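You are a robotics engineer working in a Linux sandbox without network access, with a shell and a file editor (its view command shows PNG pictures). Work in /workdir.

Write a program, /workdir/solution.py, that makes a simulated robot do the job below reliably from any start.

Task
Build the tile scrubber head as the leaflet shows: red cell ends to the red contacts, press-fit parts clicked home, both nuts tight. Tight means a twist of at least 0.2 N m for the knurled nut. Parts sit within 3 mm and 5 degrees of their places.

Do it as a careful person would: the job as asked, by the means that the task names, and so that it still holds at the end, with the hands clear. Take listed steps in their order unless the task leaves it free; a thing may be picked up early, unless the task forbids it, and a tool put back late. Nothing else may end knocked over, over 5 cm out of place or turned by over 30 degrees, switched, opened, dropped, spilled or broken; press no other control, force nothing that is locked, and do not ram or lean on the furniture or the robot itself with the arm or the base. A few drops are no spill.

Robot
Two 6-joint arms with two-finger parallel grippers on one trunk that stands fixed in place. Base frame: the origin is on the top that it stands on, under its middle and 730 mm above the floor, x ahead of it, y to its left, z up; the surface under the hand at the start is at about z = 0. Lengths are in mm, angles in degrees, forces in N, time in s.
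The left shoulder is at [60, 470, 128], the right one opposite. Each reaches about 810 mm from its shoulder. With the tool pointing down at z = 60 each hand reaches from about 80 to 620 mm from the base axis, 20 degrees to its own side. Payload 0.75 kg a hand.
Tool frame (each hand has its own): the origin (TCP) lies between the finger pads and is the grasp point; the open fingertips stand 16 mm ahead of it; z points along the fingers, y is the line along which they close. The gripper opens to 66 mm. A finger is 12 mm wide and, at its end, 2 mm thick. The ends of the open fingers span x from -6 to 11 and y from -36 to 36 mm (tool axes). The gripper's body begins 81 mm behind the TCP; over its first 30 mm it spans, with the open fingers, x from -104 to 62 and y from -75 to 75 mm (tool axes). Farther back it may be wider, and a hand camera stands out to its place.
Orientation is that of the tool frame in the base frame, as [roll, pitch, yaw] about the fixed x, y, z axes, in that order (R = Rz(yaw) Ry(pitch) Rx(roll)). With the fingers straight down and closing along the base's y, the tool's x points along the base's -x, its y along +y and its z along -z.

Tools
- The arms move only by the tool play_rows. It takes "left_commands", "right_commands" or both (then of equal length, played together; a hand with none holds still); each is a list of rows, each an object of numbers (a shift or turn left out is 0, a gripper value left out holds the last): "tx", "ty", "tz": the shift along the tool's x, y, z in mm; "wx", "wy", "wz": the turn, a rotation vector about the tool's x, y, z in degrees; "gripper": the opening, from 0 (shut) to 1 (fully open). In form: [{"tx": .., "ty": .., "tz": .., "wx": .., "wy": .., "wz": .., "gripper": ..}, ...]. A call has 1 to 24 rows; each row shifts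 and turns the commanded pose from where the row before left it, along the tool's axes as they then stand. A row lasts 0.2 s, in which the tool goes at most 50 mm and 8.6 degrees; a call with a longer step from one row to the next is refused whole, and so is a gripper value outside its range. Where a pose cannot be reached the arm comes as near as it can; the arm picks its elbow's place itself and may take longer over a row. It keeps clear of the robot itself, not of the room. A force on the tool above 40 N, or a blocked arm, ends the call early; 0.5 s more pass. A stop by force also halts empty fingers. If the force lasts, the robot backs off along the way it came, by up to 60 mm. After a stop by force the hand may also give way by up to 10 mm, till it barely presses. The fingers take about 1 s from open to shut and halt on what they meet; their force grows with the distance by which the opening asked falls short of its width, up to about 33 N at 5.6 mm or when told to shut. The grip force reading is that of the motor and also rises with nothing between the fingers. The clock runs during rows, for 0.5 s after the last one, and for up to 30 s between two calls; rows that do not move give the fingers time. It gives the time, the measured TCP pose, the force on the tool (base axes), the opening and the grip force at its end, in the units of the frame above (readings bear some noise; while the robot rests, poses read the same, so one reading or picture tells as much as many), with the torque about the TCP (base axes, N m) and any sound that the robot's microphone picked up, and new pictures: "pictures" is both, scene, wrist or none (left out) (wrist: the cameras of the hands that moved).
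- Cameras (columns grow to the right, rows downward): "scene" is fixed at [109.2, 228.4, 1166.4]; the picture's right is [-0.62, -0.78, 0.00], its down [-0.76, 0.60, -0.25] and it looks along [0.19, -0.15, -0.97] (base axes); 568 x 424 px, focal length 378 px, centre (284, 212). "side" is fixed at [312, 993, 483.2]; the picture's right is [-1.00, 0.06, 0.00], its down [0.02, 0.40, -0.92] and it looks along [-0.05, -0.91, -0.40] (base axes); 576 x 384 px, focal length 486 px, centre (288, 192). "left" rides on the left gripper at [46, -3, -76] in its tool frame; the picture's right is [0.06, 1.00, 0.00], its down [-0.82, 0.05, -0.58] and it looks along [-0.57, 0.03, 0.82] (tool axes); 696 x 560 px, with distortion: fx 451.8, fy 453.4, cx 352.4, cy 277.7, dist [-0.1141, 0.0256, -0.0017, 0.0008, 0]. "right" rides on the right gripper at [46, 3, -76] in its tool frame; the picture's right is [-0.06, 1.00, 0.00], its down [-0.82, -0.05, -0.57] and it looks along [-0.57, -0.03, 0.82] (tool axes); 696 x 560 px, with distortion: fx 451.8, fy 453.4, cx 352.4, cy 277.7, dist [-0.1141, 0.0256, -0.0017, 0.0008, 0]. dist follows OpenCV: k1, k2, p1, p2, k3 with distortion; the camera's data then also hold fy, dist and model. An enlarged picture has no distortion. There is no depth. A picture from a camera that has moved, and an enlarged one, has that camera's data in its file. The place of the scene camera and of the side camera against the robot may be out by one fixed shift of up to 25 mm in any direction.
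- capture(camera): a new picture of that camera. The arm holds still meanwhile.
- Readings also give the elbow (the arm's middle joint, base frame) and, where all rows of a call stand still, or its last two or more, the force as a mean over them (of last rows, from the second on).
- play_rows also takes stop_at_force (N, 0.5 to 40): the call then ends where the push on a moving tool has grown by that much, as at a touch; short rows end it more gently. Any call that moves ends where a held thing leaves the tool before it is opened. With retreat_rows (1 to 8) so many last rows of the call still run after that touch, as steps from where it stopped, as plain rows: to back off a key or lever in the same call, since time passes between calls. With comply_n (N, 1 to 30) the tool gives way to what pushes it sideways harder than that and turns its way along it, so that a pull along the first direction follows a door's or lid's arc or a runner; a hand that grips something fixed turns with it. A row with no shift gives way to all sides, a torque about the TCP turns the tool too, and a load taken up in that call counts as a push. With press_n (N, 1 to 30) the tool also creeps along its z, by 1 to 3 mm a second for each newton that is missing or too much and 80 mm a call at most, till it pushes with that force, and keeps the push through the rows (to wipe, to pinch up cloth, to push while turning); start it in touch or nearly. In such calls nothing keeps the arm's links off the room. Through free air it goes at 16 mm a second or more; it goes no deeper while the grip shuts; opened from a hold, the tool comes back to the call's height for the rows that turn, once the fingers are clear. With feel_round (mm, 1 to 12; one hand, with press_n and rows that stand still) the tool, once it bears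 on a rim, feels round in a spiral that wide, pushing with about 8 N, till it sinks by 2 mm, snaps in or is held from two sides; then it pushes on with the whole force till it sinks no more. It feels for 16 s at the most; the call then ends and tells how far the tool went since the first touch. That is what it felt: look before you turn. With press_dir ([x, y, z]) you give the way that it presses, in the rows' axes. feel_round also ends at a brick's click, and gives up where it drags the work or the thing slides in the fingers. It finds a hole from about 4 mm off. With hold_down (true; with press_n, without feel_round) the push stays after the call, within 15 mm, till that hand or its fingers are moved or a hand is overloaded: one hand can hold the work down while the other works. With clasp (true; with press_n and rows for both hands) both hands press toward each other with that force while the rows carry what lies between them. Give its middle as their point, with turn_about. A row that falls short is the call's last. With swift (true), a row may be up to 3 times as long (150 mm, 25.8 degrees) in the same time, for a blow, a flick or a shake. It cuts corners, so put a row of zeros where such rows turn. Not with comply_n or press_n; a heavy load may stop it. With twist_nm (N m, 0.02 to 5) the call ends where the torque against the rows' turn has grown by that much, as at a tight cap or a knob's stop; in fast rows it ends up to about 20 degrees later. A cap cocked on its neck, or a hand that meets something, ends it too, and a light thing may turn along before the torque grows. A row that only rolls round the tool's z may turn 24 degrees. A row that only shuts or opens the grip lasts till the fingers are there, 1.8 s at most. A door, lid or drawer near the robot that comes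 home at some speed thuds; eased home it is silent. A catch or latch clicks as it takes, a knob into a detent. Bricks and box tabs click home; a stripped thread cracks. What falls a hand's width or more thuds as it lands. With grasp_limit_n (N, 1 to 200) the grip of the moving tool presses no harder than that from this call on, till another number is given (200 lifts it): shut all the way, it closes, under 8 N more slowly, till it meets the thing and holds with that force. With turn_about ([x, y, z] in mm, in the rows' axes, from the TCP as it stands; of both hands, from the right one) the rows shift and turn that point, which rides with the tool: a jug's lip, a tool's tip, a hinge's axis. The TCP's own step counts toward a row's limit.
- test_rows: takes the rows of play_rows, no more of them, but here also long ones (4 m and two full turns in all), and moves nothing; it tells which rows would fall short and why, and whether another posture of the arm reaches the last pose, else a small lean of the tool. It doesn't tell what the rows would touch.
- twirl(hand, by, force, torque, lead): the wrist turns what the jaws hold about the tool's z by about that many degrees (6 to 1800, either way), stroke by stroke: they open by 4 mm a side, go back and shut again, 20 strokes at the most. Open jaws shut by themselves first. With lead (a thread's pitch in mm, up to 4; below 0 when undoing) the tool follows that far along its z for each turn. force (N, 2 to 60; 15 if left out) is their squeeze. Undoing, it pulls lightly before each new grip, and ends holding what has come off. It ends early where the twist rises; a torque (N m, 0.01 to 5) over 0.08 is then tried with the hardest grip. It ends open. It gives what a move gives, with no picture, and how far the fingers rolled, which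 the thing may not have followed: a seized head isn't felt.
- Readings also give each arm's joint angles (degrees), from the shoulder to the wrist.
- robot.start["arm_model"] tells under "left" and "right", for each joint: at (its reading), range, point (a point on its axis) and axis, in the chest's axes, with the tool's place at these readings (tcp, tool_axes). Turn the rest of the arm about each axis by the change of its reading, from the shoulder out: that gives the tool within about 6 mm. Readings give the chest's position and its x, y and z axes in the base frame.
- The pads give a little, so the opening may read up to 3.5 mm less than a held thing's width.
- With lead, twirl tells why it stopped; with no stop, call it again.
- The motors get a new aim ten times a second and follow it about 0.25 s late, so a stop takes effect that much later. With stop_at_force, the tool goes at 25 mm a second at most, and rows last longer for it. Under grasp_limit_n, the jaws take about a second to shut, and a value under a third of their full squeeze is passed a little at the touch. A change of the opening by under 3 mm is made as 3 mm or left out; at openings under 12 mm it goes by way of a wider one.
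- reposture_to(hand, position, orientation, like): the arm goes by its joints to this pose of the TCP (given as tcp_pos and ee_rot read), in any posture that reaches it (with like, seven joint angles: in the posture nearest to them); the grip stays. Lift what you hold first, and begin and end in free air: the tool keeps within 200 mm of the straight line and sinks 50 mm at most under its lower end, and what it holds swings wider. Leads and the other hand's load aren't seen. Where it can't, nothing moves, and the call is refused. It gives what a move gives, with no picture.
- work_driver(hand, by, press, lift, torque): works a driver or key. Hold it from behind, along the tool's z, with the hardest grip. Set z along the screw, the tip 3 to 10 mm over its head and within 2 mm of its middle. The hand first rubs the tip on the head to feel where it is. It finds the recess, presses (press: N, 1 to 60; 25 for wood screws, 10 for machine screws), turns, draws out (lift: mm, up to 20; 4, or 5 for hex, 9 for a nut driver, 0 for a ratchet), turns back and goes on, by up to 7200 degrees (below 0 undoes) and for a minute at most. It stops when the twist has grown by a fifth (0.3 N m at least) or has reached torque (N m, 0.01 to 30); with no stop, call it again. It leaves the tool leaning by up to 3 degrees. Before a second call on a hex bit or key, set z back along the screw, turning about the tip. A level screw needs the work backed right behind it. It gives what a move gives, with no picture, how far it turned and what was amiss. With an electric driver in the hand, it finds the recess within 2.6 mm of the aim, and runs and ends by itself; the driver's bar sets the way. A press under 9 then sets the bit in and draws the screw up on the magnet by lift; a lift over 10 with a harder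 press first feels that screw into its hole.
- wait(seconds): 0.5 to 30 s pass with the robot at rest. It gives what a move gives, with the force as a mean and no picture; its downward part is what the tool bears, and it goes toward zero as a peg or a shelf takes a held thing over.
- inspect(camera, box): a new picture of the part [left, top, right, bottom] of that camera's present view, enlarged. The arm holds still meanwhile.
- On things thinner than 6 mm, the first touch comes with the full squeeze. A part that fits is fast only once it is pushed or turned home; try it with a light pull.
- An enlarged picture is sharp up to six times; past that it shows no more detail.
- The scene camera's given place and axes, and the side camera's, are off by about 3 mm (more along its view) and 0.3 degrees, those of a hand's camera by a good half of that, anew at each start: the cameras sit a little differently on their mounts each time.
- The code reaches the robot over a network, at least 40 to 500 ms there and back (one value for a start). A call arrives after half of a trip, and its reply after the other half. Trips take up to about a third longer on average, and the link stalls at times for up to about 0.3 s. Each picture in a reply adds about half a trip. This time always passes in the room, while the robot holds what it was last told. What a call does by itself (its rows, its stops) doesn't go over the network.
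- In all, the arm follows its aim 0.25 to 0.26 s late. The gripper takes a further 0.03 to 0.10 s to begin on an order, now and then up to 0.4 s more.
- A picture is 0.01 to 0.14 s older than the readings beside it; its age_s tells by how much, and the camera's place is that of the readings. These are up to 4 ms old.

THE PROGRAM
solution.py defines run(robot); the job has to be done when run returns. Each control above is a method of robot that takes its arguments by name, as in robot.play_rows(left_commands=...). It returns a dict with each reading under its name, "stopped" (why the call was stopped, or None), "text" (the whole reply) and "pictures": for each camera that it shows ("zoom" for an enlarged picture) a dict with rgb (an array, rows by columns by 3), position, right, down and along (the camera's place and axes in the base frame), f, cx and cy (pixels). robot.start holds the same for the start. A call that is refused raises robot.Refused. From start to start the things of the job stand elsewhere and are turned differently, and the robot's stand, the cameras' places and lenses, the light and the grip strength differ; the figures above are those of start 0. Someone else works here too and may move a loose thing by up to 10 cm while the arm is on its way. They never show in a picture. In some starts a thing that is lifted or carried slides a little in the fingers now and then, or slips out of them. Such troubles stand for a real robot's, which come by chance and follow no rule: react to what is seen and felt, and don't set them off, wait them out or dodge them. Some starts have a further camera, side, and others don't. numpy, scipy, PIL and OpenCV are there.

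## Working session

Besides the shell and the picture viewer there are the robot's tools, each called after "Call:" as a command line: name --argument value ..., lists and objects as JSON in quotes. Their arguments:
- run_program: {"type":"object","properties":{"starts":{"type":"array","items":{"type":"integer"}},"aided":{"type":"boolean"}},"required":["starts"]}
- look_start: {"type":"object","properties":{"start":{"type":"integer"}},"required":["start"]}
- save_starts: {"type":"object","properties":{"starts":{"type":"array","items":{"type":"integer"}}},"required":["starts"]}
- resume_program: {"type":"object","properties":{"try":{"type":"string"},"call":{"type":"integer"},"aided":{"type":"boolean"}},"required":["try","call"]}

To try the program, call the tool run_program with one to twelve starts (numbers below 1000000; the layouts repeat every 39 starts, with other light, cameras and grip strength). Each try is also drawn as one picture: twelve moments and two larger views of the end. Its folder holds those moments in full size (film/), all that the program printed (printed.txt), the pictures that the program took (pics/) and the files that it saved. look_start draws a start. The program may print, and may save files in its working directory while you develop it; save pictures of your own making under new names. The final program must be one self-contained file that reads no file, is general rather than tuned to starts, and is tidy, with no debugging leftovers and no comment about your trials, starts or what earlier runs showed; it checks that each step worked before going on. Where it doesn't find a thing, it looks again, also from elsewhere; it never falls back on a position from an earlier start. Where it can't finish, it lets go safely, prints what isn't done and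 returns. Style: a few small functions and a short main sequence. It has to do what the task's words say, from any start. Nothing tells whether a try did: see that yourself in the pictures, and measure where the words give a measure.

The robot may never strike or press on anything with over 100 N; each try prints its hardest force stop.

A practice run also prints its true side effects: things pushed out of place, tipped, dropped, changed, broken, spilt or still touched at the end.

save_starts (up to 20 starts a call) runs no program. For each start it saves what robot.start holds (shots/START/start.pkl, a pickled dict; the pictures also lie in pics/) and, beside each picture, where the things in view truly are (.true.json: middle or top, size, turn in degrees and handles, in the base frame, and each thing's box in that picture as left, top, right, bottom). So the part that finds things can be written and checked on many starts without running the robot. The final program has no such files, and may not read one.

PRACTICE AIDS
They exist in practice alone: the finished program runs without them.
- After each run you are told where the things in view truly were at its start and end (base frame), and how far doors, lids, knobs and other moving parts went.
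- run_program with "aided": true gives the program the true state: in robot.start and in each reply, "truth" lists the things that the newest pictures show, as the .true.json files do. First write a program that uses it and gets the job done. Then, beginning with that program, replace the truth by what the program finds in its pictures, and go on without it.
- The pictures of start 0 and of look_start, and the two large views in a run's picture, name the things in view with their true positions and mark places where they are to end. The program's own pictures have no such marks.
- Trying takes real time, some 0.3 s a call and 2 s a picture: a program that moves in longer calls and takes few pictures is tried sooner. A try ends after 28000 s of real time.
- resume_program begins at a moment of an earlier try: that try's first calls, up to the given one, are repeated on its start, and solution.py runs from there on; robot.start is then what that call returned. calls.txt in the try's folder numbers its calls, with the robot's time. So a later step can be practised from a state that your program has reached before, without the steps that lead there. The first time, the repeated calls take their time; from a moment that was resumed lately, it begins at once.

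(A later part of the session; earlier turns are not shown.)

```bash
cd /workdir && cat src/f_arm.py
```

```text
# ---------------------------------------------------------------- the arms

OPEN, TIP, PAD = 66.0, 15.6, 3.3  # widest opening; the fingertips' place along the tool's z, and their middle along its x
FULL_GRIP = 200
PARK = np.array([99.0, -17, 106, 0, 91, -90])
LOWEST, HIGHEST = np.array([[-60, -45, 25, -100, 25, -155], [140, 66, 150, 100, 122, 155]])
LAGS = np.array([[-0.2, -2.5, -0.75, -0.2, -0.27, -0.22], [0.2, -0.25, 0.05, 0.2, 0.27, 0.22]])  # aim less joint, falling and rising
TRUST = np.array([0.25, 0.5, 0.15, 0.25, 0.25, 0.25])  # share of a joint's miss that is put down to its lag
STROKE = np.array([0.25, 0.7, 1.0, 0.5, 0.5, 0.5])  # degrees of travel after which it trails evenly
SPRING = np.array([6.0, 5.4, 5.0, 1.5, 1.0, 0.5])  # N m for each degree
LASTING = np.array([1, 1, 1, 3, 3, 3, 15, 15, 4.0])  # spread of the errors in the joints' zeros and the stand's place
PASSING = np.array([0.1, 0.15, 0.15, 0.25, 0.25, 0.25])  # spread of the joint errors that change with the posture
FINGER_SECTIONS = np.array([(TIP, -1.7, 8.5, 1.2), (-42, -13, 21, 21), (-45, -20, 27, 23), (-52, -24, 29, 24), (-76, -20, 20, 24)])


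class Setback(Exception):
    """A step went wrong in a way that a fresh try may mend."""


def finger_shape(side):
    shape, sections = Shape(), [box((x0, x1), (0, side * thick), [z]) for z, x0, x1, thick in FINGER_SECTIONS]
    return shape.solid(sections[0] + sections[1]).solid(sum(sections[1:], []))


def fingertips(width):
    """The outline of both fingertips as the hand's camera sees it."""
    shape = Shape(1.0).solid(box((0, 1), (0, 1), (-101, -100)))
    for side in (-1, 1):
        near, far = (8.54, side * width / 2, TIP), (-1.66, side * width / 2, TIP)
        shape.line(near, far, weight=2).line(far, (-7.7, far[1], -20)).line(near, (16.33, near[1] + side * 13.2, -20))
    return shape


def lattice(spacing, *spans):
    """Points on the surface of a box."""
    points = np.array(box(*(np.linspace(low, high, math.ceil((high - low) / spacing) + 1) for low, high in spans)))
    return points[(np.isclose(points, points.min(axis=0)) | np.isclose(points, points.max(axis=0))).any(axis=1)]


def finger_points():
    """Points round both shut fingers."""
    rims = []
    for z in (TIP, 12, 8, 4, 0, -5, -10, -16, -22, -28, -35, -45, -52, -64):
        x0, x1, thick = (np.interp(-z, -FINGER_SECTIONS[:, 0], column) for column in FINGER_SECTIONS.T[1:])
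        rim = lattice(5 if z > -25 else 9, (x0, x1), (0.01, thick))
        rims += [np.c_[rim * (1, side), np.full(len(rim), z)] for side in (-1, 1)]
    return np.vstack(rims).astype(np.float32)


FINGERS, FINGER_POINTS = [finger_shape(-1), finger_shape(1)], finger_points()
BODY_POINTS = np.vstack([lattice(14, (-33, 33), (-76, 76), (-102, -74)), lattice(14, (38, 62), (-22, 22), (-96, -73)),
                         lattice(21, (-120, -60), (-37, 37), (-138, -93)),
                         *(circle(38, z, (0, 0), 10) for z in range(-240, -110, 25))]).astype(np.float32)


def headroom(terrain, tools, points, opening=0.0):
    """The least height over the terrain of points that ride with the tool; the opening spreads them along its y."""
    tools = tools.astype(np.float32)
    spread = np.sign(points[:, 1]) * np.asarray(opening, np.float32)[..., None] / 2
    return terrain.clearance(points @ tools[..., :3, :3].swapaxes(-1, -2) + tools[..., None, :3, 3]
                             + spread[..., None] * tools[..., None, :3, 1])


def burden(joints):
    """How the arm's reach scales each joint's lag."""
    reach = math.sin(math.radians(joints[1] + 11)) + math.sin(math.radians(joints[1] + joints[2]))
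    return np.array([1, 0.25 + 0.42 * reach, 1, 1, 1, 1])


def row_between(start, end):
    local = inv(start) @ end
    return dict(zip(("tx", "ty", "tz", "wx", "wy", "wz"), np.r_[local[:3, 3], turn_of(local)].round(5).tolist()))


def eased(count):
    return (1 - np.cos(np.linspace(0, math.pi, count + 1)[1:, None])) / 2


class Arm:
    """One arm: where its tool truly is, as pictures have shown, and how to aim its soft joints."""

    def __init__(self, robot, hand):
        self.robot, self.hand, self.side = robot, hand, SIDE[hand]
        self.origin = np.zeros(3)
        self.errors, self.spread = np.zeros(15), np.diag(np.r_[LASTING, PASSING] ** 2)
        self.joints = inverse(hand, self.read_pose(robot.start))
        self.aim, self.lags = self.joints, LAGS.copy()
        self.load = self.hold = self.source = None
        self.astray, self.sounds = True, ""
        self.take(robot.start)
        self.mount = self.true_mount(robot.start["pictures"][hand])

    def read_pose(self, reply):
        return frame(reply[f"{self.hand}_tcp_pos"], Rotation.from_euler("xyz", reply[f"{self.hand}_ee_rot"], degrees=True).as_matrix())

    def take(self, reply):
        joints = inverse(self.hand, self.read_pose(reply))
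        kept = np.r_[np.ones(9), np.full(6, 0.9 * math.exp(-norm(joints - self.joints) / 20))]
        self.errors = self.errors * kept
        self.spread = self.spread * np.outer(kept, kept) + np.diag((1 - kept ** 2) * np.r_[LASTING, PASSING] ** 2)
        self.reply, self.joints, self.width = reply, joints, reply[f"{self.hand}_gripper_width"]
        self.sounds += str(reply.get("heard") or "")

    @property
    def clicked(self):
        """Whether something has clicked home, and not come out again, since the sounds were last cleared."""
        return self.sounds.rfind("snap") > self.sounds.rfind("pop")

    def true_mount(self, picture):
        """The camera's pose in the tool's frame, set right by the fingertips in its picture."""
        view, tips = View(picture, inv(self.read_pose(self.reply)) @ camera_pose(picture)), fingertips(self.width)
        starts = [frame(view.pose[:3, :3] @ [*shift / view.scale_at(UP * TIP), depth])
                  for _, shift in best_shifts(view, tips, np.eye(4), 30, 2, 4) for depth in (-3, 0, 3)]
        fit = max((refine(view, tips, start, np.eye(4), firmness(1.7, 0.15), (8, 6, 4, 3, 2)) for start in starts), key=lambda f: f.score)
        return inv(fit.pose) @ view.pose if fit.score > 0.5 else view.pose

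    # -- where the tool is

    def tool(self, joints=None):
        """The tool's true pose in the world at these joint readings, or at the present ones."""
        joints = (self.joints if joints is None else joints) + self.errors[:6] + self.errors[9:]
        return shifted(forward(self.hand, joints)[0], self.errors[6:9] - self.origin)

    def solve(self, poses):
        """The joint readings at which the tool truly has these poses."""
        return inverse(self.hand, frame(self.origin - self.errors[6:9]) @ poses) - self.errors[:6] - self.errors[9:]

    def levers(self, point):
        """How each of the errors moves a point that rides with the tool."""
        joints = jacobian(self.hand, self.joints + self.errors[:6], point + self.origin - self.errors[6:9])
        return np.hstack([joints, np.eye(6, 3), joints])

    def doubt(self, pose):
        """Covariance of where a thing that truly has this pose appears to the hand's camera."""
        levers = self.levers(pose[:3, 3])
        return levers @ self.spread @ levers.T

    def learn(self, fit, pose, spread):
        """Takes in a fit of a thing whose pose is known to within spread; gives the thing's likeliest pose."""
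        levers, total = self.levers(pose[:3, 3]), self.doubt(pose) + spread
        pose = nudged(pose, spread @ np.linalg.solve(total, gap(pose, fit.pose)))
        gain, seen = self.spread @ levers.T @ np.linalg.inv(self.doubt(pose)), inv(self.tool()) @ fit.pose
        for _ in range(3):
            self.errors = self.errors + gain @ gap(self.tool() @ seen, pose)
        shrink = np.linalg.solve(fit.information @ total + np.eye(6), fit.information)
        self.spread = self.spread - self.spread @ levers.T @ shrink @ levers @ self.spread
        return pose

    def fingers(self):
        """The fingers, as screens for a view."""
        return [(shape, self.tool() @ frame((0, side * self.width / 2, 0)), 1.2) for shape, side in zip(FINGERS, (-1, 1))]

    # -- moving

    def play(self, aims, opening=None, at=0, look=False, **options):
        """Sends the aim through these joint angles, setting the opening at one of them; with look, it ends in a picture."""
        rows, pose = [], forward(self.hand, self.aim)[0]
        for number, aim in enumerate([*aims, *aims[-1:] * look]):
            start, step = pose, gap(pose, forward(self.hand, aim)[0])
            count = int(max(norm(step[:3]) / 49, norm(step[3:]) / 8.4)) + 1
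            for index in range(count):
                last, pose = pose, nudged(start, step * (index + 1) / count)
                rows.append(row_between(last, pose))
            if opening is not None and number == at:
                rows[-count]["gripper"] = float(np.clip(opening / OPEN, 0, 1))
        for first in range(0, len(rows), 24):
            self.send(rows[first:first + 24], look and first + 24 >= len(rows), **options)
        self.aim = aims[-1]

    def send(self, rows, look, **options):
        """Plays rows. After a stop the aim is known only roughly, and the arm counts as astray."""
        self.take(self.robot.play_rows(**{f"{self.hand}_commands": rows}, pictures="wrist" if look else "none", **options))
        stop = self.reply["stopped"] or ""
        if stop:
            self.aim, self.astray = self.joints, True
        if self.load and (self.width < 2.5 or "left the tool" in stop):
            self.load, stop = None, "the part slipped out of the fingers"
        if stop and "torque grew" not in stop:
            raise Setback(stop)

    def reposture(self, joints):
        """Goes to these joint angles through free air, and so sets the aim afresh."""
        pose = forward(self.hand, joints)[0]
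        self.take(self.robot.reposture_to(hand=self.hand, position=pose[:3, 3].tolist(), like=np.insert(joints, 2, 0).tolist(),
                                          orientation=Rotation.from_matrix(pose[:3, :3]).as_euler("xyz", degrees=True).tolist()))
        self.aim, self.astray = joints, False

    def lag(self, joints, way):
        """How far the aim has to lead joints that turn these ways (1, -1, or 0 at rest) against friction and weight."""
        return (self.lags[0] * (1 - way) + self.lags[1] * (1 + way)) / 2 * burden(joints)

    def lead(self, path, lead, push=0.0):
        """The aims that draw the joints along a path, from the lead that they have, with a downward push (N); and the last ways."""
        aims, last, way = [], self.joints, np.zeros(6)
        bearing = -math.degrees(1e-3) * self.levers(apply(self.tool(), (0, 0, TIP)))[2, :6] / SPRING
        for joints in path:
            way = np.where(np.abs(joints - last) > 0.01, np.sign(joints - last), way)
            wanted = self.lag(joints, way) + push * bearing
            if np.abs(wanted - lead).max() > 0.9:
                aims.append(last + lead + 0.8 * (wanted - lead))
            aims.append(joints + wanted)
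            last, lead = joints, wanted
        return aims, way

    def follow(self, path, opening=None, push=0.0, free=True, look=False):
        """Leads the joints along a path; in free air, where they end tells of their lags."""
        aims, way = self.lead(path, self.aim - self.joints, push)
        self.play(aims, opening, look=look)
        if free and not self.astray:
            miss = np.array([way < 0, way > 0]) * TRUST * np.clip(path[-1] - self.joints, -1, 1) / burden(self.joints)
            self.lags = LAGS + np.clip(0.96 * (self.lags - LAGS) + miss, -0.7, 0.7)

    def line(self, goal, stride):
        """The joint path of a straight move of the tool, with at most stride millimetres a row."""
        start = self.tool()
        step = gap(start, goal)
        shares = eased(max(2, math.ceil(1.5 * max(norm(step[:3]) / stride, norm(step[3:]) / 7))))
        return self.solve(np.array([nudged(start, step * share) for share in shares]))

    def stroke(self, goal, point=(0, 0, TIP), lean=1.3, look=False):
        """Brings a point of the tool down on its place in a nearby pose. The elbow moves in jerks: it stays if the tool may lean so far."""
        end, weights = self.solve(goal), np.array([20, 20, 20, 1, 1, 1])[:, None]
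        levers = jacobian(self.hand, end + self.errors[:6], apply(goal, point) + self.origin - self.errors[6:9])
        others = np.linalg.lstsq(np.delete(weights * levers, 2, axis=1), -(weights * levers)[:, 2], rcond=None)[0]
        sparing = np.insert(others, 2, 1) * (self.joints - end)[2]
        if norm(levers[3:] @ sparing) < lean:
            end = end + sparing
        change = end - self.joints
        stroke = np.sign(change) * STROKE * (np.abs(change) > 0.12 * STROKE)
        stroke[1] = STROKE[1]
        end = np.where(stroke == 0, self.joints, end)
        way_there = np.linspace(self.joints, end - stroke, math.ceil(np.abs(change).max() / 2) + 1)[1:]
        self.follow([*way_there, end - 0.6 * stroke, end - 0.2 * stroke, end], look=look)

    def settle(self, goal, within, look=False):
        """Makes up to three strokes, till the fingertips are that near (along x, y, z) to where a nearby pose has them."""
        for _ in range(3):
            if norm(apply(goal - self.tool(), (0, 0, TIP)) / within) > 1:
                self.stroke(goal, look=look)

    def raised(self, joints, height):
        """These joint angles, with the tool that much higher by a turn of the shoulder alone."""
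        return joints + np.eye(6)[1] * height / jacobian(self.hand, joints, forward(self.hand, joints)[0][:3, 3])[2, 1]

    def rising(self, joints, height):
        """The joint path of a lift: straight up, or by the shoulder alone where the arm would stretch too far."""
        heights = height * eased(max(2, math.ceil(height / 6)))
        path = self.solve(np.array([shifted(self.tool(joints), rise * UP) for rise in heights]))
        return path if path[-1, 2] > 32 else self.raised(joints, heights)

    def dip(self, depth, push, look=True):
        """Lowers the tool by the shoulder alone, with a push (N) on top."""
        self.follow(np.linspace(self.joints, self.raised(self.joints, -depth), math.ceil(depth / 2) + 2)[1:], push=push, free=False, look=look)

    def let_go(self, opening, rise):
        """Takes all push off the joints, opens the fingers that far, lifts the hand and looks."""
        rest = self.lag(self.joints, 0)
        lift, _ = self.lead(self.rising(self.joints, rise), rest)
        self.load = None if opening is not None else self.load
        self.play([(self.aim + self.joints + rest) / 2, self.joints + rest, self.joints + rest, *lift], opening, at=2, look=True, grasp_limit_n=FULL_GRIP)

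    def set_fingers(self, opening):
        self.play([self.aim], opening)

    def roll(self, joints, opening, angle, pace, pivot=0.0, look=False, **options):
        """Aims at these joint angles, bar the last, sets the fingers and rolls about the z through (pivot, 0) at pace degrees a row."""
        count = int(abs(angle) / pace - 1e-6) + 1
        start = forward(self.hand, np.r_[(joints + self.lag(joints, 0))[:5], self.aim[5]])[0]
        step = frame((pivot, 0, 0), rz(angle / count)) @ frame((-pivot, 0, 0))
        rows = [row_between(forward(self.hand, self.aim)[0], start), {"gripper": opening / OPEN}, *[row_between(np.eye(4), step)] * count]
        self.aim = inverse(self.hand, start @ np.linalg.matrix_power(step, count))
        self.send(rows + [{"wz": 0.0}] * look, look, **options)

    def picture(self):
        """The hand's picture from the last move, or else a new one."""
        if self.hand not in (self.reply.get("pictures") or {}):
            self.send([{"tz": 0.0}], True)
        return self.reply["pictures"][self.hand]

    def margin(self, terrain, tools, opening):
        """The least height over the terrain of the hand and its load, at each of these tool poses."""
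        heights = [headroom(terrain, tools, FINGER_POINTS, opening), headroom(terrain, tools, BODY_POINTS)]
        if self.load:
            heights.append(headroom(terrain, tools, apply(self.hold, self.load.kind.skin).astype(np.float32)))
        return np.min(heights, axis=0)

    def way_up(self, terrain, joints, opening):
        """Joint path from a pose straight up till the hand and its load are in the clear."""
        rise = min(6 - float(self.margin(terrain, self.tool(joints), opening)), 120)
        return [joints, *self.rising(joints, rise)] if rise > 0 else [joints]

    def travel(self, terrain, goal, opening=None, look=True):
        """Goes up, over and down to these joint angles, well clear of the terrain."""
        width = max(self.width, opening or 0)
        up, down = self.way_up(terrain, self.joints, self.width), self.way_up(terrain, goal, width)[::-1]
        options = []
        for lift in (0, 3, 6, 10, 15, 21, 28, 36):
            corners = [up[-1], *(end - np.eye(6)[1] * np.clip(end[1] - PARK[1], 0, lift) for end in (up[-1], down[0])), down[0]]
            path = self.paced(corners, 0.3)
            tools = np.array([self.tool(joints) for joints in path])
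            room = np.minimum(self.margin(terrain, tools, width), self.margin(BLANKET, tools, width)).clip(-80)
            wanted = [room[end] + 0.3 * norm(tools[:, :3, 3] - tools[end, :3, 3]) + 0.3 * norm(path - path[end]) for end in (0, -1)]
            options.append(((np.minimum(np.minimum(*wanted), 22) - room).max(), corners))
            if options[-1][0] < 1.5:
                break
        over = min(options, key=lambda option: option[0])[1]
        rise, fall = (list(self.paced(leg, 0.3)) if len(leg) > 1 else [] for leg in (up, down))
        if rise and opening is not None:
            self.follow(rise, free=False)
        self.follow([*rise * (opening is None), *self.paced(over, 0.97), *fall, goal], opening, look=look)

    def paced(self, corners, pace):
        """The rows of a joint path, at that share of the top speed, with an eased start and end."""
        dense = np.vstack([corners[0], *(np.linspace(a, b, int(norm(b - a) / 6) + 2)[1:] for a, b in zip(corners, corners[1:]))])
        tools = [forward(self.hand, joints)[0] for joints in dense]
        steps = np.array([gap(a, b) for a, b in zip(tools, tools[1:])])
        rows = np.r_[0, np.cumsum(np.maximum(norm(steps[:, :3]) / 45, norm(steps[:, 3:]) / 8.2) / pace + 1e-6)]
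        speeds = np.minimum(np.arange(1, math.ceil(rows[-1]) + 3) / 2.5, 1)
        times = np.cumsum(np.minimum(speeds, speeds[::-1]))
        return np.column_stack([np.interp(times * rows[-1] / times[-1], rows, column) for column in dense.T])


BLANKET = Terrain([])
BLANKET.heights[:] = 40.0
```

```bash
cd /workdir && cat src/h_bench.py
```

```text
# ---------------------------------------------------------------- the bench: what is where

def blocks(*boxes):
    shape = Shape()
    for corners in boxes:
        shape.solid(corners)
    return shape


BOARD = blocks(box((-160, 168.5), (-449, 449), (TABLE, 0)), *(box((k * 74, k * 85), (-103, 103), (0, 10)) for k in (-1, 1)),
               *(box((-58, 58), (k * 121, k * 131), (0, 10)) for k in (-1, 1)),
               *(box((-134, -110), (k * 60 - 34, k * 60 + 34), (0, 4.1)) for k in (-1, 1)))
BOARD.line((-150, 449.5, 0), (160, 449.5, 0)).line((-150, -449.5, 0), (160, -449.5, 0))
LEAFLET = blocks(box((168, 360), (-222, 222), [TABLE]) + box((253, 360), (-222, 222), [133]) + box([360], (-222, 222), [320]))
CLOTH = box((185, 360), (335, 530), (TABLE, 8))
FENCES = blocks(CLOTH, box((285, 360), (-700, 700), (TABLE, 900)), box((-520, 360), (-700, -603), (TABLE, 900)))
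SURROUNDS = blocks(CLOTH, box((215, 330), (-700, 700), (TABLE, 0)), box((-400, 330), (-700, -598), (TABLE, 0)),
                   box((-400, 330), (602, 700), (TABLE - 1, TABLE)))
BOARD_POINTS = np.array(box(range(-150, 160, 20), range(-440, 450, 20), [0.0]))
BENCH_POINTS = np.array(box(range(-310, 211, 20), range(-600, 601, 20), [5.0]))
KIN = [[PLATE], [RING], [DISC], [LOCK], [DRIVE], [CELL], [IDLER], [MODULE], [MOTOR], [NUT, FUSE, PINION]]  # alike in colour
OUTLOOKS = np.array([(0, 0, 0), (-100, 520, 0), (80, 500, 0), (90, 260, 0), (-150, 260, 0), (-200, 0, 0), (120, -20, 0), (-150, -260, 0),
                     (90, -260, 0), (80, -480, 0), (-100, -500, 0)], float)
STILL = np.zeros((6, 6))
SEEN = 0.42  # the share of its edges from which on a part counts as seen


def variance(shift, angle):
    return np.linalg.inv(firmness(shift, angle))


class Part:
    def __init__(self, kind, pose):
        self.kind, self.pose = kind, pose

    @property
    def middle(self):
        return apply(self.pose, self.kind.middle)

    @property
    def in_housing(self):
        return (np.abs(self.middle[:2]) < (73, 120)).all()


def pieces(parts):
    return [(part.kind.rough, part.pose) for part in parts]


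def realigned(view, pose, shift):
    """The pose, swung about the camera till it has moved by that many pixels."""
    eye, swing = view.pose[:3, 3], turn(np.degrees(view.pose[:3, :3] @ [-shift[1], shift[0], 0] / view.focal[0]))
    return frame(eye + swing @ (pose[:3, 3] - eye), swing @ pose[:3, :3])


def enlarged(robot, scene, points, fineness=1.4):
    """One picture of the part of the scene around these points, pieced together from enlargements."""
    zoom = min(6.0, fineness / scene.scale_at(points.mean(axis=0)))
    pixels = np.clip(scene.pixels(points), 0, scene.size - 1)
    low, high, tile = np.floor(pixels.min(axis=0)), pixels.max(axis=0) + 1, np.floor(scene.size / zoom)
    canvas = np.zeros((*np.ceil((high - low) * zoom).astype(int)[::-1], 3), np.uint8)
    centre = (scene.centre + 0.5 - low) * zoom
    for cell in np.unique((pixels - low) // (tile - 2), axis=0):
        corner = np.minimum(low + cell * (tile - 2), scene.size - tile)
        piece = robot.inspect(camera="scene", box=[*map(int, corner), *map(int, corner + tile)])["pictures"]["zoom"]
        k = zoom * scene.focal[0] / piece["f"]
        shift = centre - k * np.array([piece["cx"], piece["cy"]]) + 0.5 * (k - 1)
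        cv2.warpAffine(piece["rgb"], np.c_[k * np.eye(2), shift], canvas.shape[1::-1], canvas, borderMode=cv2.BORDER_TRANSPARENT)
    return dict(rgb=canvas, f=zoom * scene.focal[0], cx=centre[0], cy=centre[1])


def rough_housing(scene):
    """The housing's place in the base frame, from the teal of its rim."""
    points = np.array(box(range(200, 600, 20), range(-400, 400, 20), [-TABLE]))
    scene.board = scene.commonest_tone(points)
    spots = scene.on_plane(np.argwhere(scene.likeness(dict(teal=1)) > 0)[:, ::-1], RIM - TABLE - 10)
    for _ in range(2):
        near = (np.abs(points[:, None, :2] - spots[:, :2]) < (85, 132)).all(axis=2)
        best = points[near.sum(axis=1).argmax()]
        points = best + box(range(-40, 41, 4), range(-40, 41, 4), [0])
    inside = spots[(np.abs(spots[:, :2] - best[:2]) < (100, 150)).all(axis=1)]
    return frame((*np.percentile(inside[:, :2], (3, 97), axis=0).mean(axis=0), -TABLE))


def leaflet_place(view):
    """Where the leaflet stands behind the board: the lightest stretch of its width."""
    places = np.arange(-450, 451, 5)
    lightness = view.tones_at(np.array([[(x, y, 0) for x in range(174, 200)] for y in places]))[..., 0].max(axis=1)
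    return frame((0, places[42 + np.convolve(lightness, np.ones(85), "valid").argmax()], 0))


def red_ends(view):
    """For each cell holder, the side (along y) of its red contact."""
    contacts = np.array([[[(x + dx, y + end * 35.2, DECK + 16.6) for dx in range(-5, 6)] for end in (-1, 1)] for x, y in CRADLES])
    return 2 * view.tones_at(contacts)[..., 1].mean(axis=2).argmax(axis=1) - 1


def identify(view, kinds, wanted, floor, around, ignored, phantoms):
    """Those of the wanted parts (kinds alike in colour) that a view shows; a look that proved false before counts for less."""
    spots, on_table = [], lambda point: -310 < point[0] < 210 and abs(point[1]) < 600
    for kind in filter(wanted.count, kinds):
        for fit in locate(view, kind, floor, on_table, around, ignored, len(wanted) + 3):
            middle = apply(fit.pose, kind.middle)
            fit.merit -= 0.3 * (fit.score < SEEN) + 0.4 * sum(part.kind is kind and norm(part.middle - middle) < 25 for part in phantoms)
            spot = next((spot for place, spot in spots if norm(place[:2] - middle[:2]) < 1.2 * min(kind.radius, 45)), None)
            if spot is None:
                spots.append((middle, {kind: fit}))
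            else:
                spot.setdefault(kind, fit)
    merits = np.array([[spot[kind].merit if kind in spot else 0 for _, spot in spots] for kind in wanted])
    pairs = zip(*linear_sum_assignment(np.maximum(merits, 0.7), maximize=True))
    return [Part(wanted[row], spots[column][1][wanted[row]].pose) for row, column in pairs if merits[row, column] > 0.7]


def heading_to(arm, point):
    """The turn about the vertical that points from the arm's shoulder to a point."""
    return rz(math.degrees(math.atan2(*(point + arm.origin - shoulder(arm.hand))[1::-1])))


class Bench:
    """The arms, the housing with what is fitted to it, and the loose parts."""

    def __init__(self, robot):
        self.robot, self.arms = robot, [Arm(robot, hand) for hand in SIDE]
        self.seats, self.loose, self.phantoms, self.tones = [], [], [], {}
        self.busy = self.origin = self.leaflet = self.scene = self.scene_pose = self.first_tones = None
        self.last_setback = np.zeros(3)

    @property
    def fitted(self):
        return [seat.part for seat in self.seats if seat.part]

    def assembly(self, without=None):
        return Group([(HOUSING, np.eye(4)), *((part.kind.core, part.pose) for part in self.fitted if part is not without)])

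    def floor(self, parts=None):
        """What a loose part can lie on, or all that is fixed together with these parts."""
        parts = [part for part in self.loose if part.kind is PLATE] if parts is None else parts
        return Terrain([(BOARD, np.eye(4)), *self.assembly().pieces, *pieces(parts)])

    def grounds(self, without=None):
        """For each arm, all that it has to clear."""
        common = Terrain([(FENCES, np.eye(4)), self.leaflet], self.floor([part for part in self.loose if part is not without]))
        grounds = {}
        for arm in self.arms:
            at = shoulder(arm.hand)[:2]
            robot = Shape().turned([(42, 0, 0), (42, 900, 0)]).turned([(100, 0, 0), (100, 22, 0), (70, 22, 0), (70, 175, 0)], at)
            robot.solid(box((-200, 100), (arm.side * 110, arm.side * 700), (0, 600)))
            grounds[arm] = Ground(Terrain([(robot, frame(-self.origin))], common))
        return grounds

    def use(self, arm):
        """Parks the other arm, or both. A stop upsets the aims of both arms, so after one both start afresh from there."""
        astray = any(each.astray for each in self.arms)
        if self.busy and (astray or self.busy is not arm):
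            self.busy.travel(self.grounds()[self.busy].roomy, PARK, look=False)
        for each in self.arms * astray:
            each.reposture(PARK)
        self.busy = arm

    # -- the scene camera

    def scene_view(self, points):
        return View(enlarged(self.robot, self.scene, points), self.scene_pose, board=self.tones.get("scene"))

    def find_housing(self):
        """Sets the world's origin at the housing and lists its seats; gives a view of the whole bench."""
        picture = self.robot.capture(camera="scene")["pictures"]["scene"]
        self.scene_pose = inv(rough_housing(View(picture))) @ camera_pose(picture)
        self.scene = View(picture, self.scene_pose)
        view = self.scene_view(BENCH_POINTS)
        starts = [frame(view.on_plane(view.pixels(np.zeros(3)) + shift, 0)[0]) for _, shift in best_shifts(view, HOUSING, np.eye(4), 60, 3, 3)]
        stiffness = firmness(25, (0.3, 0.3, 3))
        fit = max((refine(view, HOUSING, start, start, stiffness, (6, 4, 3, 2, 2, 2)) for start in starts), key=lambda fit: fit.score)
        if fit.score < 0.35:
            raise Setback("the housing is not to be seen")
        both = Group([(HOUSING, np.eye(4)), (BOARD, np.eye(4))])
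        self.scene_pose = view.pose = inv(refine(view, both, fit.pose, fit.pose, stiffness, (12, 8, 6, 4, 3, 2, 2)).pose) @ view.pose
        self.origin = np.r_[(camera_pose(picture) @ inv(view.pose))[:2, 3], -TABLE]
        for arm in self.arms:
            arm.origin = self.origin
        self.first_tones, view.board = view.tones, self.tones.setdefault("scene", view.commonest_tone(BOARD_POINTS))
        self.leaflet, self.seats = (LEAFLET, leaflet_place(view)), leaflet_steps(red_ends(view))
        return view

    def survey(self):
        """Parks the arms and finds anew all loose parts, but for those known to lie in the housing."""
        self.use(None)
        view, place = self.scene_view(BENCH_POINTS) if self.seats else self.find_housing(), np.eye(4)
        fit = refine(view, self.assembly(), place, place, firmness((1.5, 1.5, 0.1), (0.02, 0.02, 0.5)), (4, 3, 2, 2))
        if fit.score > 0.35:
            self.scene_pose = view.pose = inv(fit.pose) @ view.pose
        stand = Shape().turned([(125, 0, 0), (125, 70, 0)])
        stands = [(stand, frame(shoulder(hand) * (1, 1, 0) - self.origin)) for hand in SIDE]
        changed = cv2.dilate(np.uint8(norm(cv2.blur(view.tones - self.first_tones, (7, 7))) > 0.25), np.ones((11, 11))) > 0
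        self.loose = [part for part in self.loose if part.in_housing]
        self.spot_parts(view, KIN, 10 * UP, view.covered([*stands, (SURROUNDS, place), self.leaflet]) | view.covered([(HOUSING, place)]) & ~changed)

    def watch(self, arm):
        """Learns where the arm truly is from its load in the scene camera's picture, which tells little of heights."""
        kind, pose = arm.load.kind, arm.tool() @ arm.hold
        view = self.scene_view(apply(pose, 1.15 * kind.corners))
        view.screens = [(Shape().turned([(50, -400, 0), (50, 0, 0)]), arm.tool(), 0)]
        stiffness = np.linalg.inv(arm.doubt(pose) + variance(0.3, 0.2)) + firmness((99, 99, 0.05), (0.05, 0.05, 99))
        starts = [pose, *(realigned(view, pose, shift) for _, shift in best_shifts(view, kind.shape, pose, 12, 2, 2))]
        fit = max((refine(view, kind.shape, start, pose, stiffness, (5, 3, 2, 2)) for start in starts), key=lambda fit: fit.evidence)
        if fit.score < 0.25:
            raise Setback("the scene camera does not show the part in the hand")
        arm.learn(Fit(pose, information=fit.information), fit.pose, STILL)

    def missing(self, kinds):
        have = collections.Counter(part.kind for part in self.loose + self.fitted)
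        return list((collections.Counter(seat.kind for seat in self.seats if seat.kind in kinds) - have).elements())

    def spot_parts(self, view, groups, around, ignored):
        """Adds those missing parts of these groups that the view shows outside the ignored pixels."""
        for kinds in filter(self.missing, groups):
            floor, tray = self.floor(), PLATE.rough if "grey" in kinds[0].colours else BUSHES
            taken = view.covered((tray if part.kind is PLATE else part.kind.rough, part.pose) for part in self.loose + self.fitted)
            for part in identify(view, kinds, self.missing(kinds), floor, around, ignored | taken, self.phantoms):
                flat = resting(part.kind, part.pose, floor)
                if flat is None:
                    part.pose = grounded(view, part.kind, part.pose[None], floor)[0]
                else:
                    flat, level = posed(part.kind, part.middle, flat[None, :3, :3]), apply(flat, part.kind.corners)[:, 2].min()
                    part.pose = grounded(view, part.kind, flat, level=level)[0]
                self.loose.append(part)

    # -- the hands' cameras

    def hand_view(self, arm):
        view = View(arm.picture(), arm.tool() @ arm.mount, arm.fingers(), self.tones.get(arm.hand))
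        if arm.load:
            view.screens.append((arm.load.kind.rough, arm.tool() @ arm.hold, 2.5))
        return view

    def register(self, arm, view, without=None):
        """Learns where the arm truly is from the assembly in its picture; False if that is not to be seen."""
        assembly, place = self.assembly(without), np.eye(4)
        stiffness = np.linalg.inv(arm.doubt(place))
        fit = refine(view, assembly, place, place, stiffness, (10, 6, 4, 3, 2))
        for reach in (24, 72):
            if fit.score < 0.55:
                starts = [realigned(view, place, shift) for _, shift in best_shifts(view, assembly, place, reach, 4, 3)]
                fits = [refine(view, assembly, start, place, stiffness, (16, 12, 8, 8, 5, 3, 2)) for start in starts]
                fit = max([fit, *fits], key=lambda fit: fit.evidence - 3 * gap(place, fit.pose) @ stiffness @ gap(place, fit.pose))
        if fit.score < 0.4 or fit.evidence < 15:
            return False
        before = arm.tool()
        arm.learn(fit, place, STILL)
        view.move(arm.tool() @ inv(before))
        return True

    def calibrate(self, arm):
        """Shows the housing to a hand's camera from several sides."""
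        self.use(arm)
        ground, seen = self.grounds()[arm], 0
        for x, y, tilt, lean, spin in ((-50, 70, 15, 0, 0), (-10, 60, 15, 20, 70), (-50, 40, 15, -20, -70), (-70, 90, 10, 0, 20)):
            point = np.array([x, -arm.side * y, 170])
            arm.travel(ground.roomy, arm.solve(frame(point, heading_to(arm, point) @ rx(lean) @ ry(180 - tilt) @ rz(spin))), OPEN)
            view = self.hand_view(arm)
            if self.register(arm, view):
                self.tones.setdefault(arm.hand, view.commonest_tone(BOARD_POINTS))
                seen += 1
            if seen == 3:
                return
        if not seen:
            raise Setback(f"the {arm.hand} hand does not see the housing")

    def overlook(self, point, distance):
        """Points a hand's camera at a place from that far above, or as near to it as a hand can get; gives the arm."""
        options = []
        for (arm, ground), share in itertools.product(self.grounds().items(), (1, 0.8, 0.5)):
            cameras = [frame(share * point, heading_to(arm, share * point) @ ry(180 - tilt) @ rz(90)) for tilt in range(-10, 50, 5)]
            tools = np.array(cameras) @ frame(-distance * UP) @ inv(arm.mount)
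            costs = posture_costs(arm, tools) + 5 * tools[:, 2, :3] @ arm.mount[:3, 2] + 99 * (arm.margin(ground.roomy, tools, OPEN) < 20)
            options.append((costs.min() + (arm is not self.busy) + 60 * (1 - share), arm, ground, tools[costs.argmin()]))
        cost, arm, ground, tool = min(options, key=lambda option: option[0])
        if cost > 70:
            raise Setback("no hand can look at the place")
        self.use(arm)
        arm.travel(ground.roomy, arm.solve(tool), OPEN)
        return arm

    def find(self, kind):
        """Sees to it that the loose parts of this kind are known, if need be by looking all over the bench."""
        kinds = next(kinds for kinds in KIN if kind in kinds)
        if self.busy and (kind is PLATE or self.missing([kind])):
            self.survey()
        for point in [self.last_setback, *OUTLOOKS]:
            if self.missing([kind]):
                view = self.hand_view(self.overlook(point, 280))
                self.loose = [part for part in self.loose if not (part.kind in kinds and view.shows(part.middle[None], 110)[0])]
                self.spot_parts(view, [kinds], apply(view.pose, 280 * UP), False)
        if not any(part.kind is kind for part in self.loose):
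            raise Setback("the part is nowhere to be seen")

    def sight(self, arm, part, thorough):
        """Measures a loose part anew with a hand's camera; False if it is not there."""
        kind, view = part.kind, self.hand_view(arm)
        others = [other for other in self.loose if other is not part]
        floor, like = self.floor([other for other in others if other.kind is PLATE]), view.likeness(kind.colours)
        if part.in_housing:
            self.register(arm, view)
            view.screens.append((self.assembly(), np.eye(4), -0.3))
        fits = [track(view, kind, like, part.pose[None], 12 if thorough else 6, firmness(3, 3))]
        best = lambda: max(fits, key=lambda fit: fit.merit + (fit.score > SEEN))
        if thorough:
            fits.append(recognise(view, kind, like, part.middle, floor))
        if thorough and best().score < 0.55:
            fits.append(recognise(view, kind, like, part.middle, floor, track))
        if thorough and best().score < SEEN:
            kindred = [other for other in others + self.fitted if any(kind in kinds and other.kind in kinds for kinds in KIN)]
            fits += locate(view, kind, floor, lambda point: norm(point - part.middle) < 130, part.middle, view.covered(pieces(kindred)))
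        if best().score < SEEN:
            return False
        part.pose = best().pose
        flat = None if part.in_housing else resting(kind, part.pose, floor)
        if flat is not None:
            spread = variance((10, 10, 0.4), (0.3, 0.3, 10))
            part.pose = arm.learn(refine(view, kind.shape, part.pose, flat, np.linalg.inv(arm.doubt(flat) + spread), (3, 2)), flat, spread)
        return True
```

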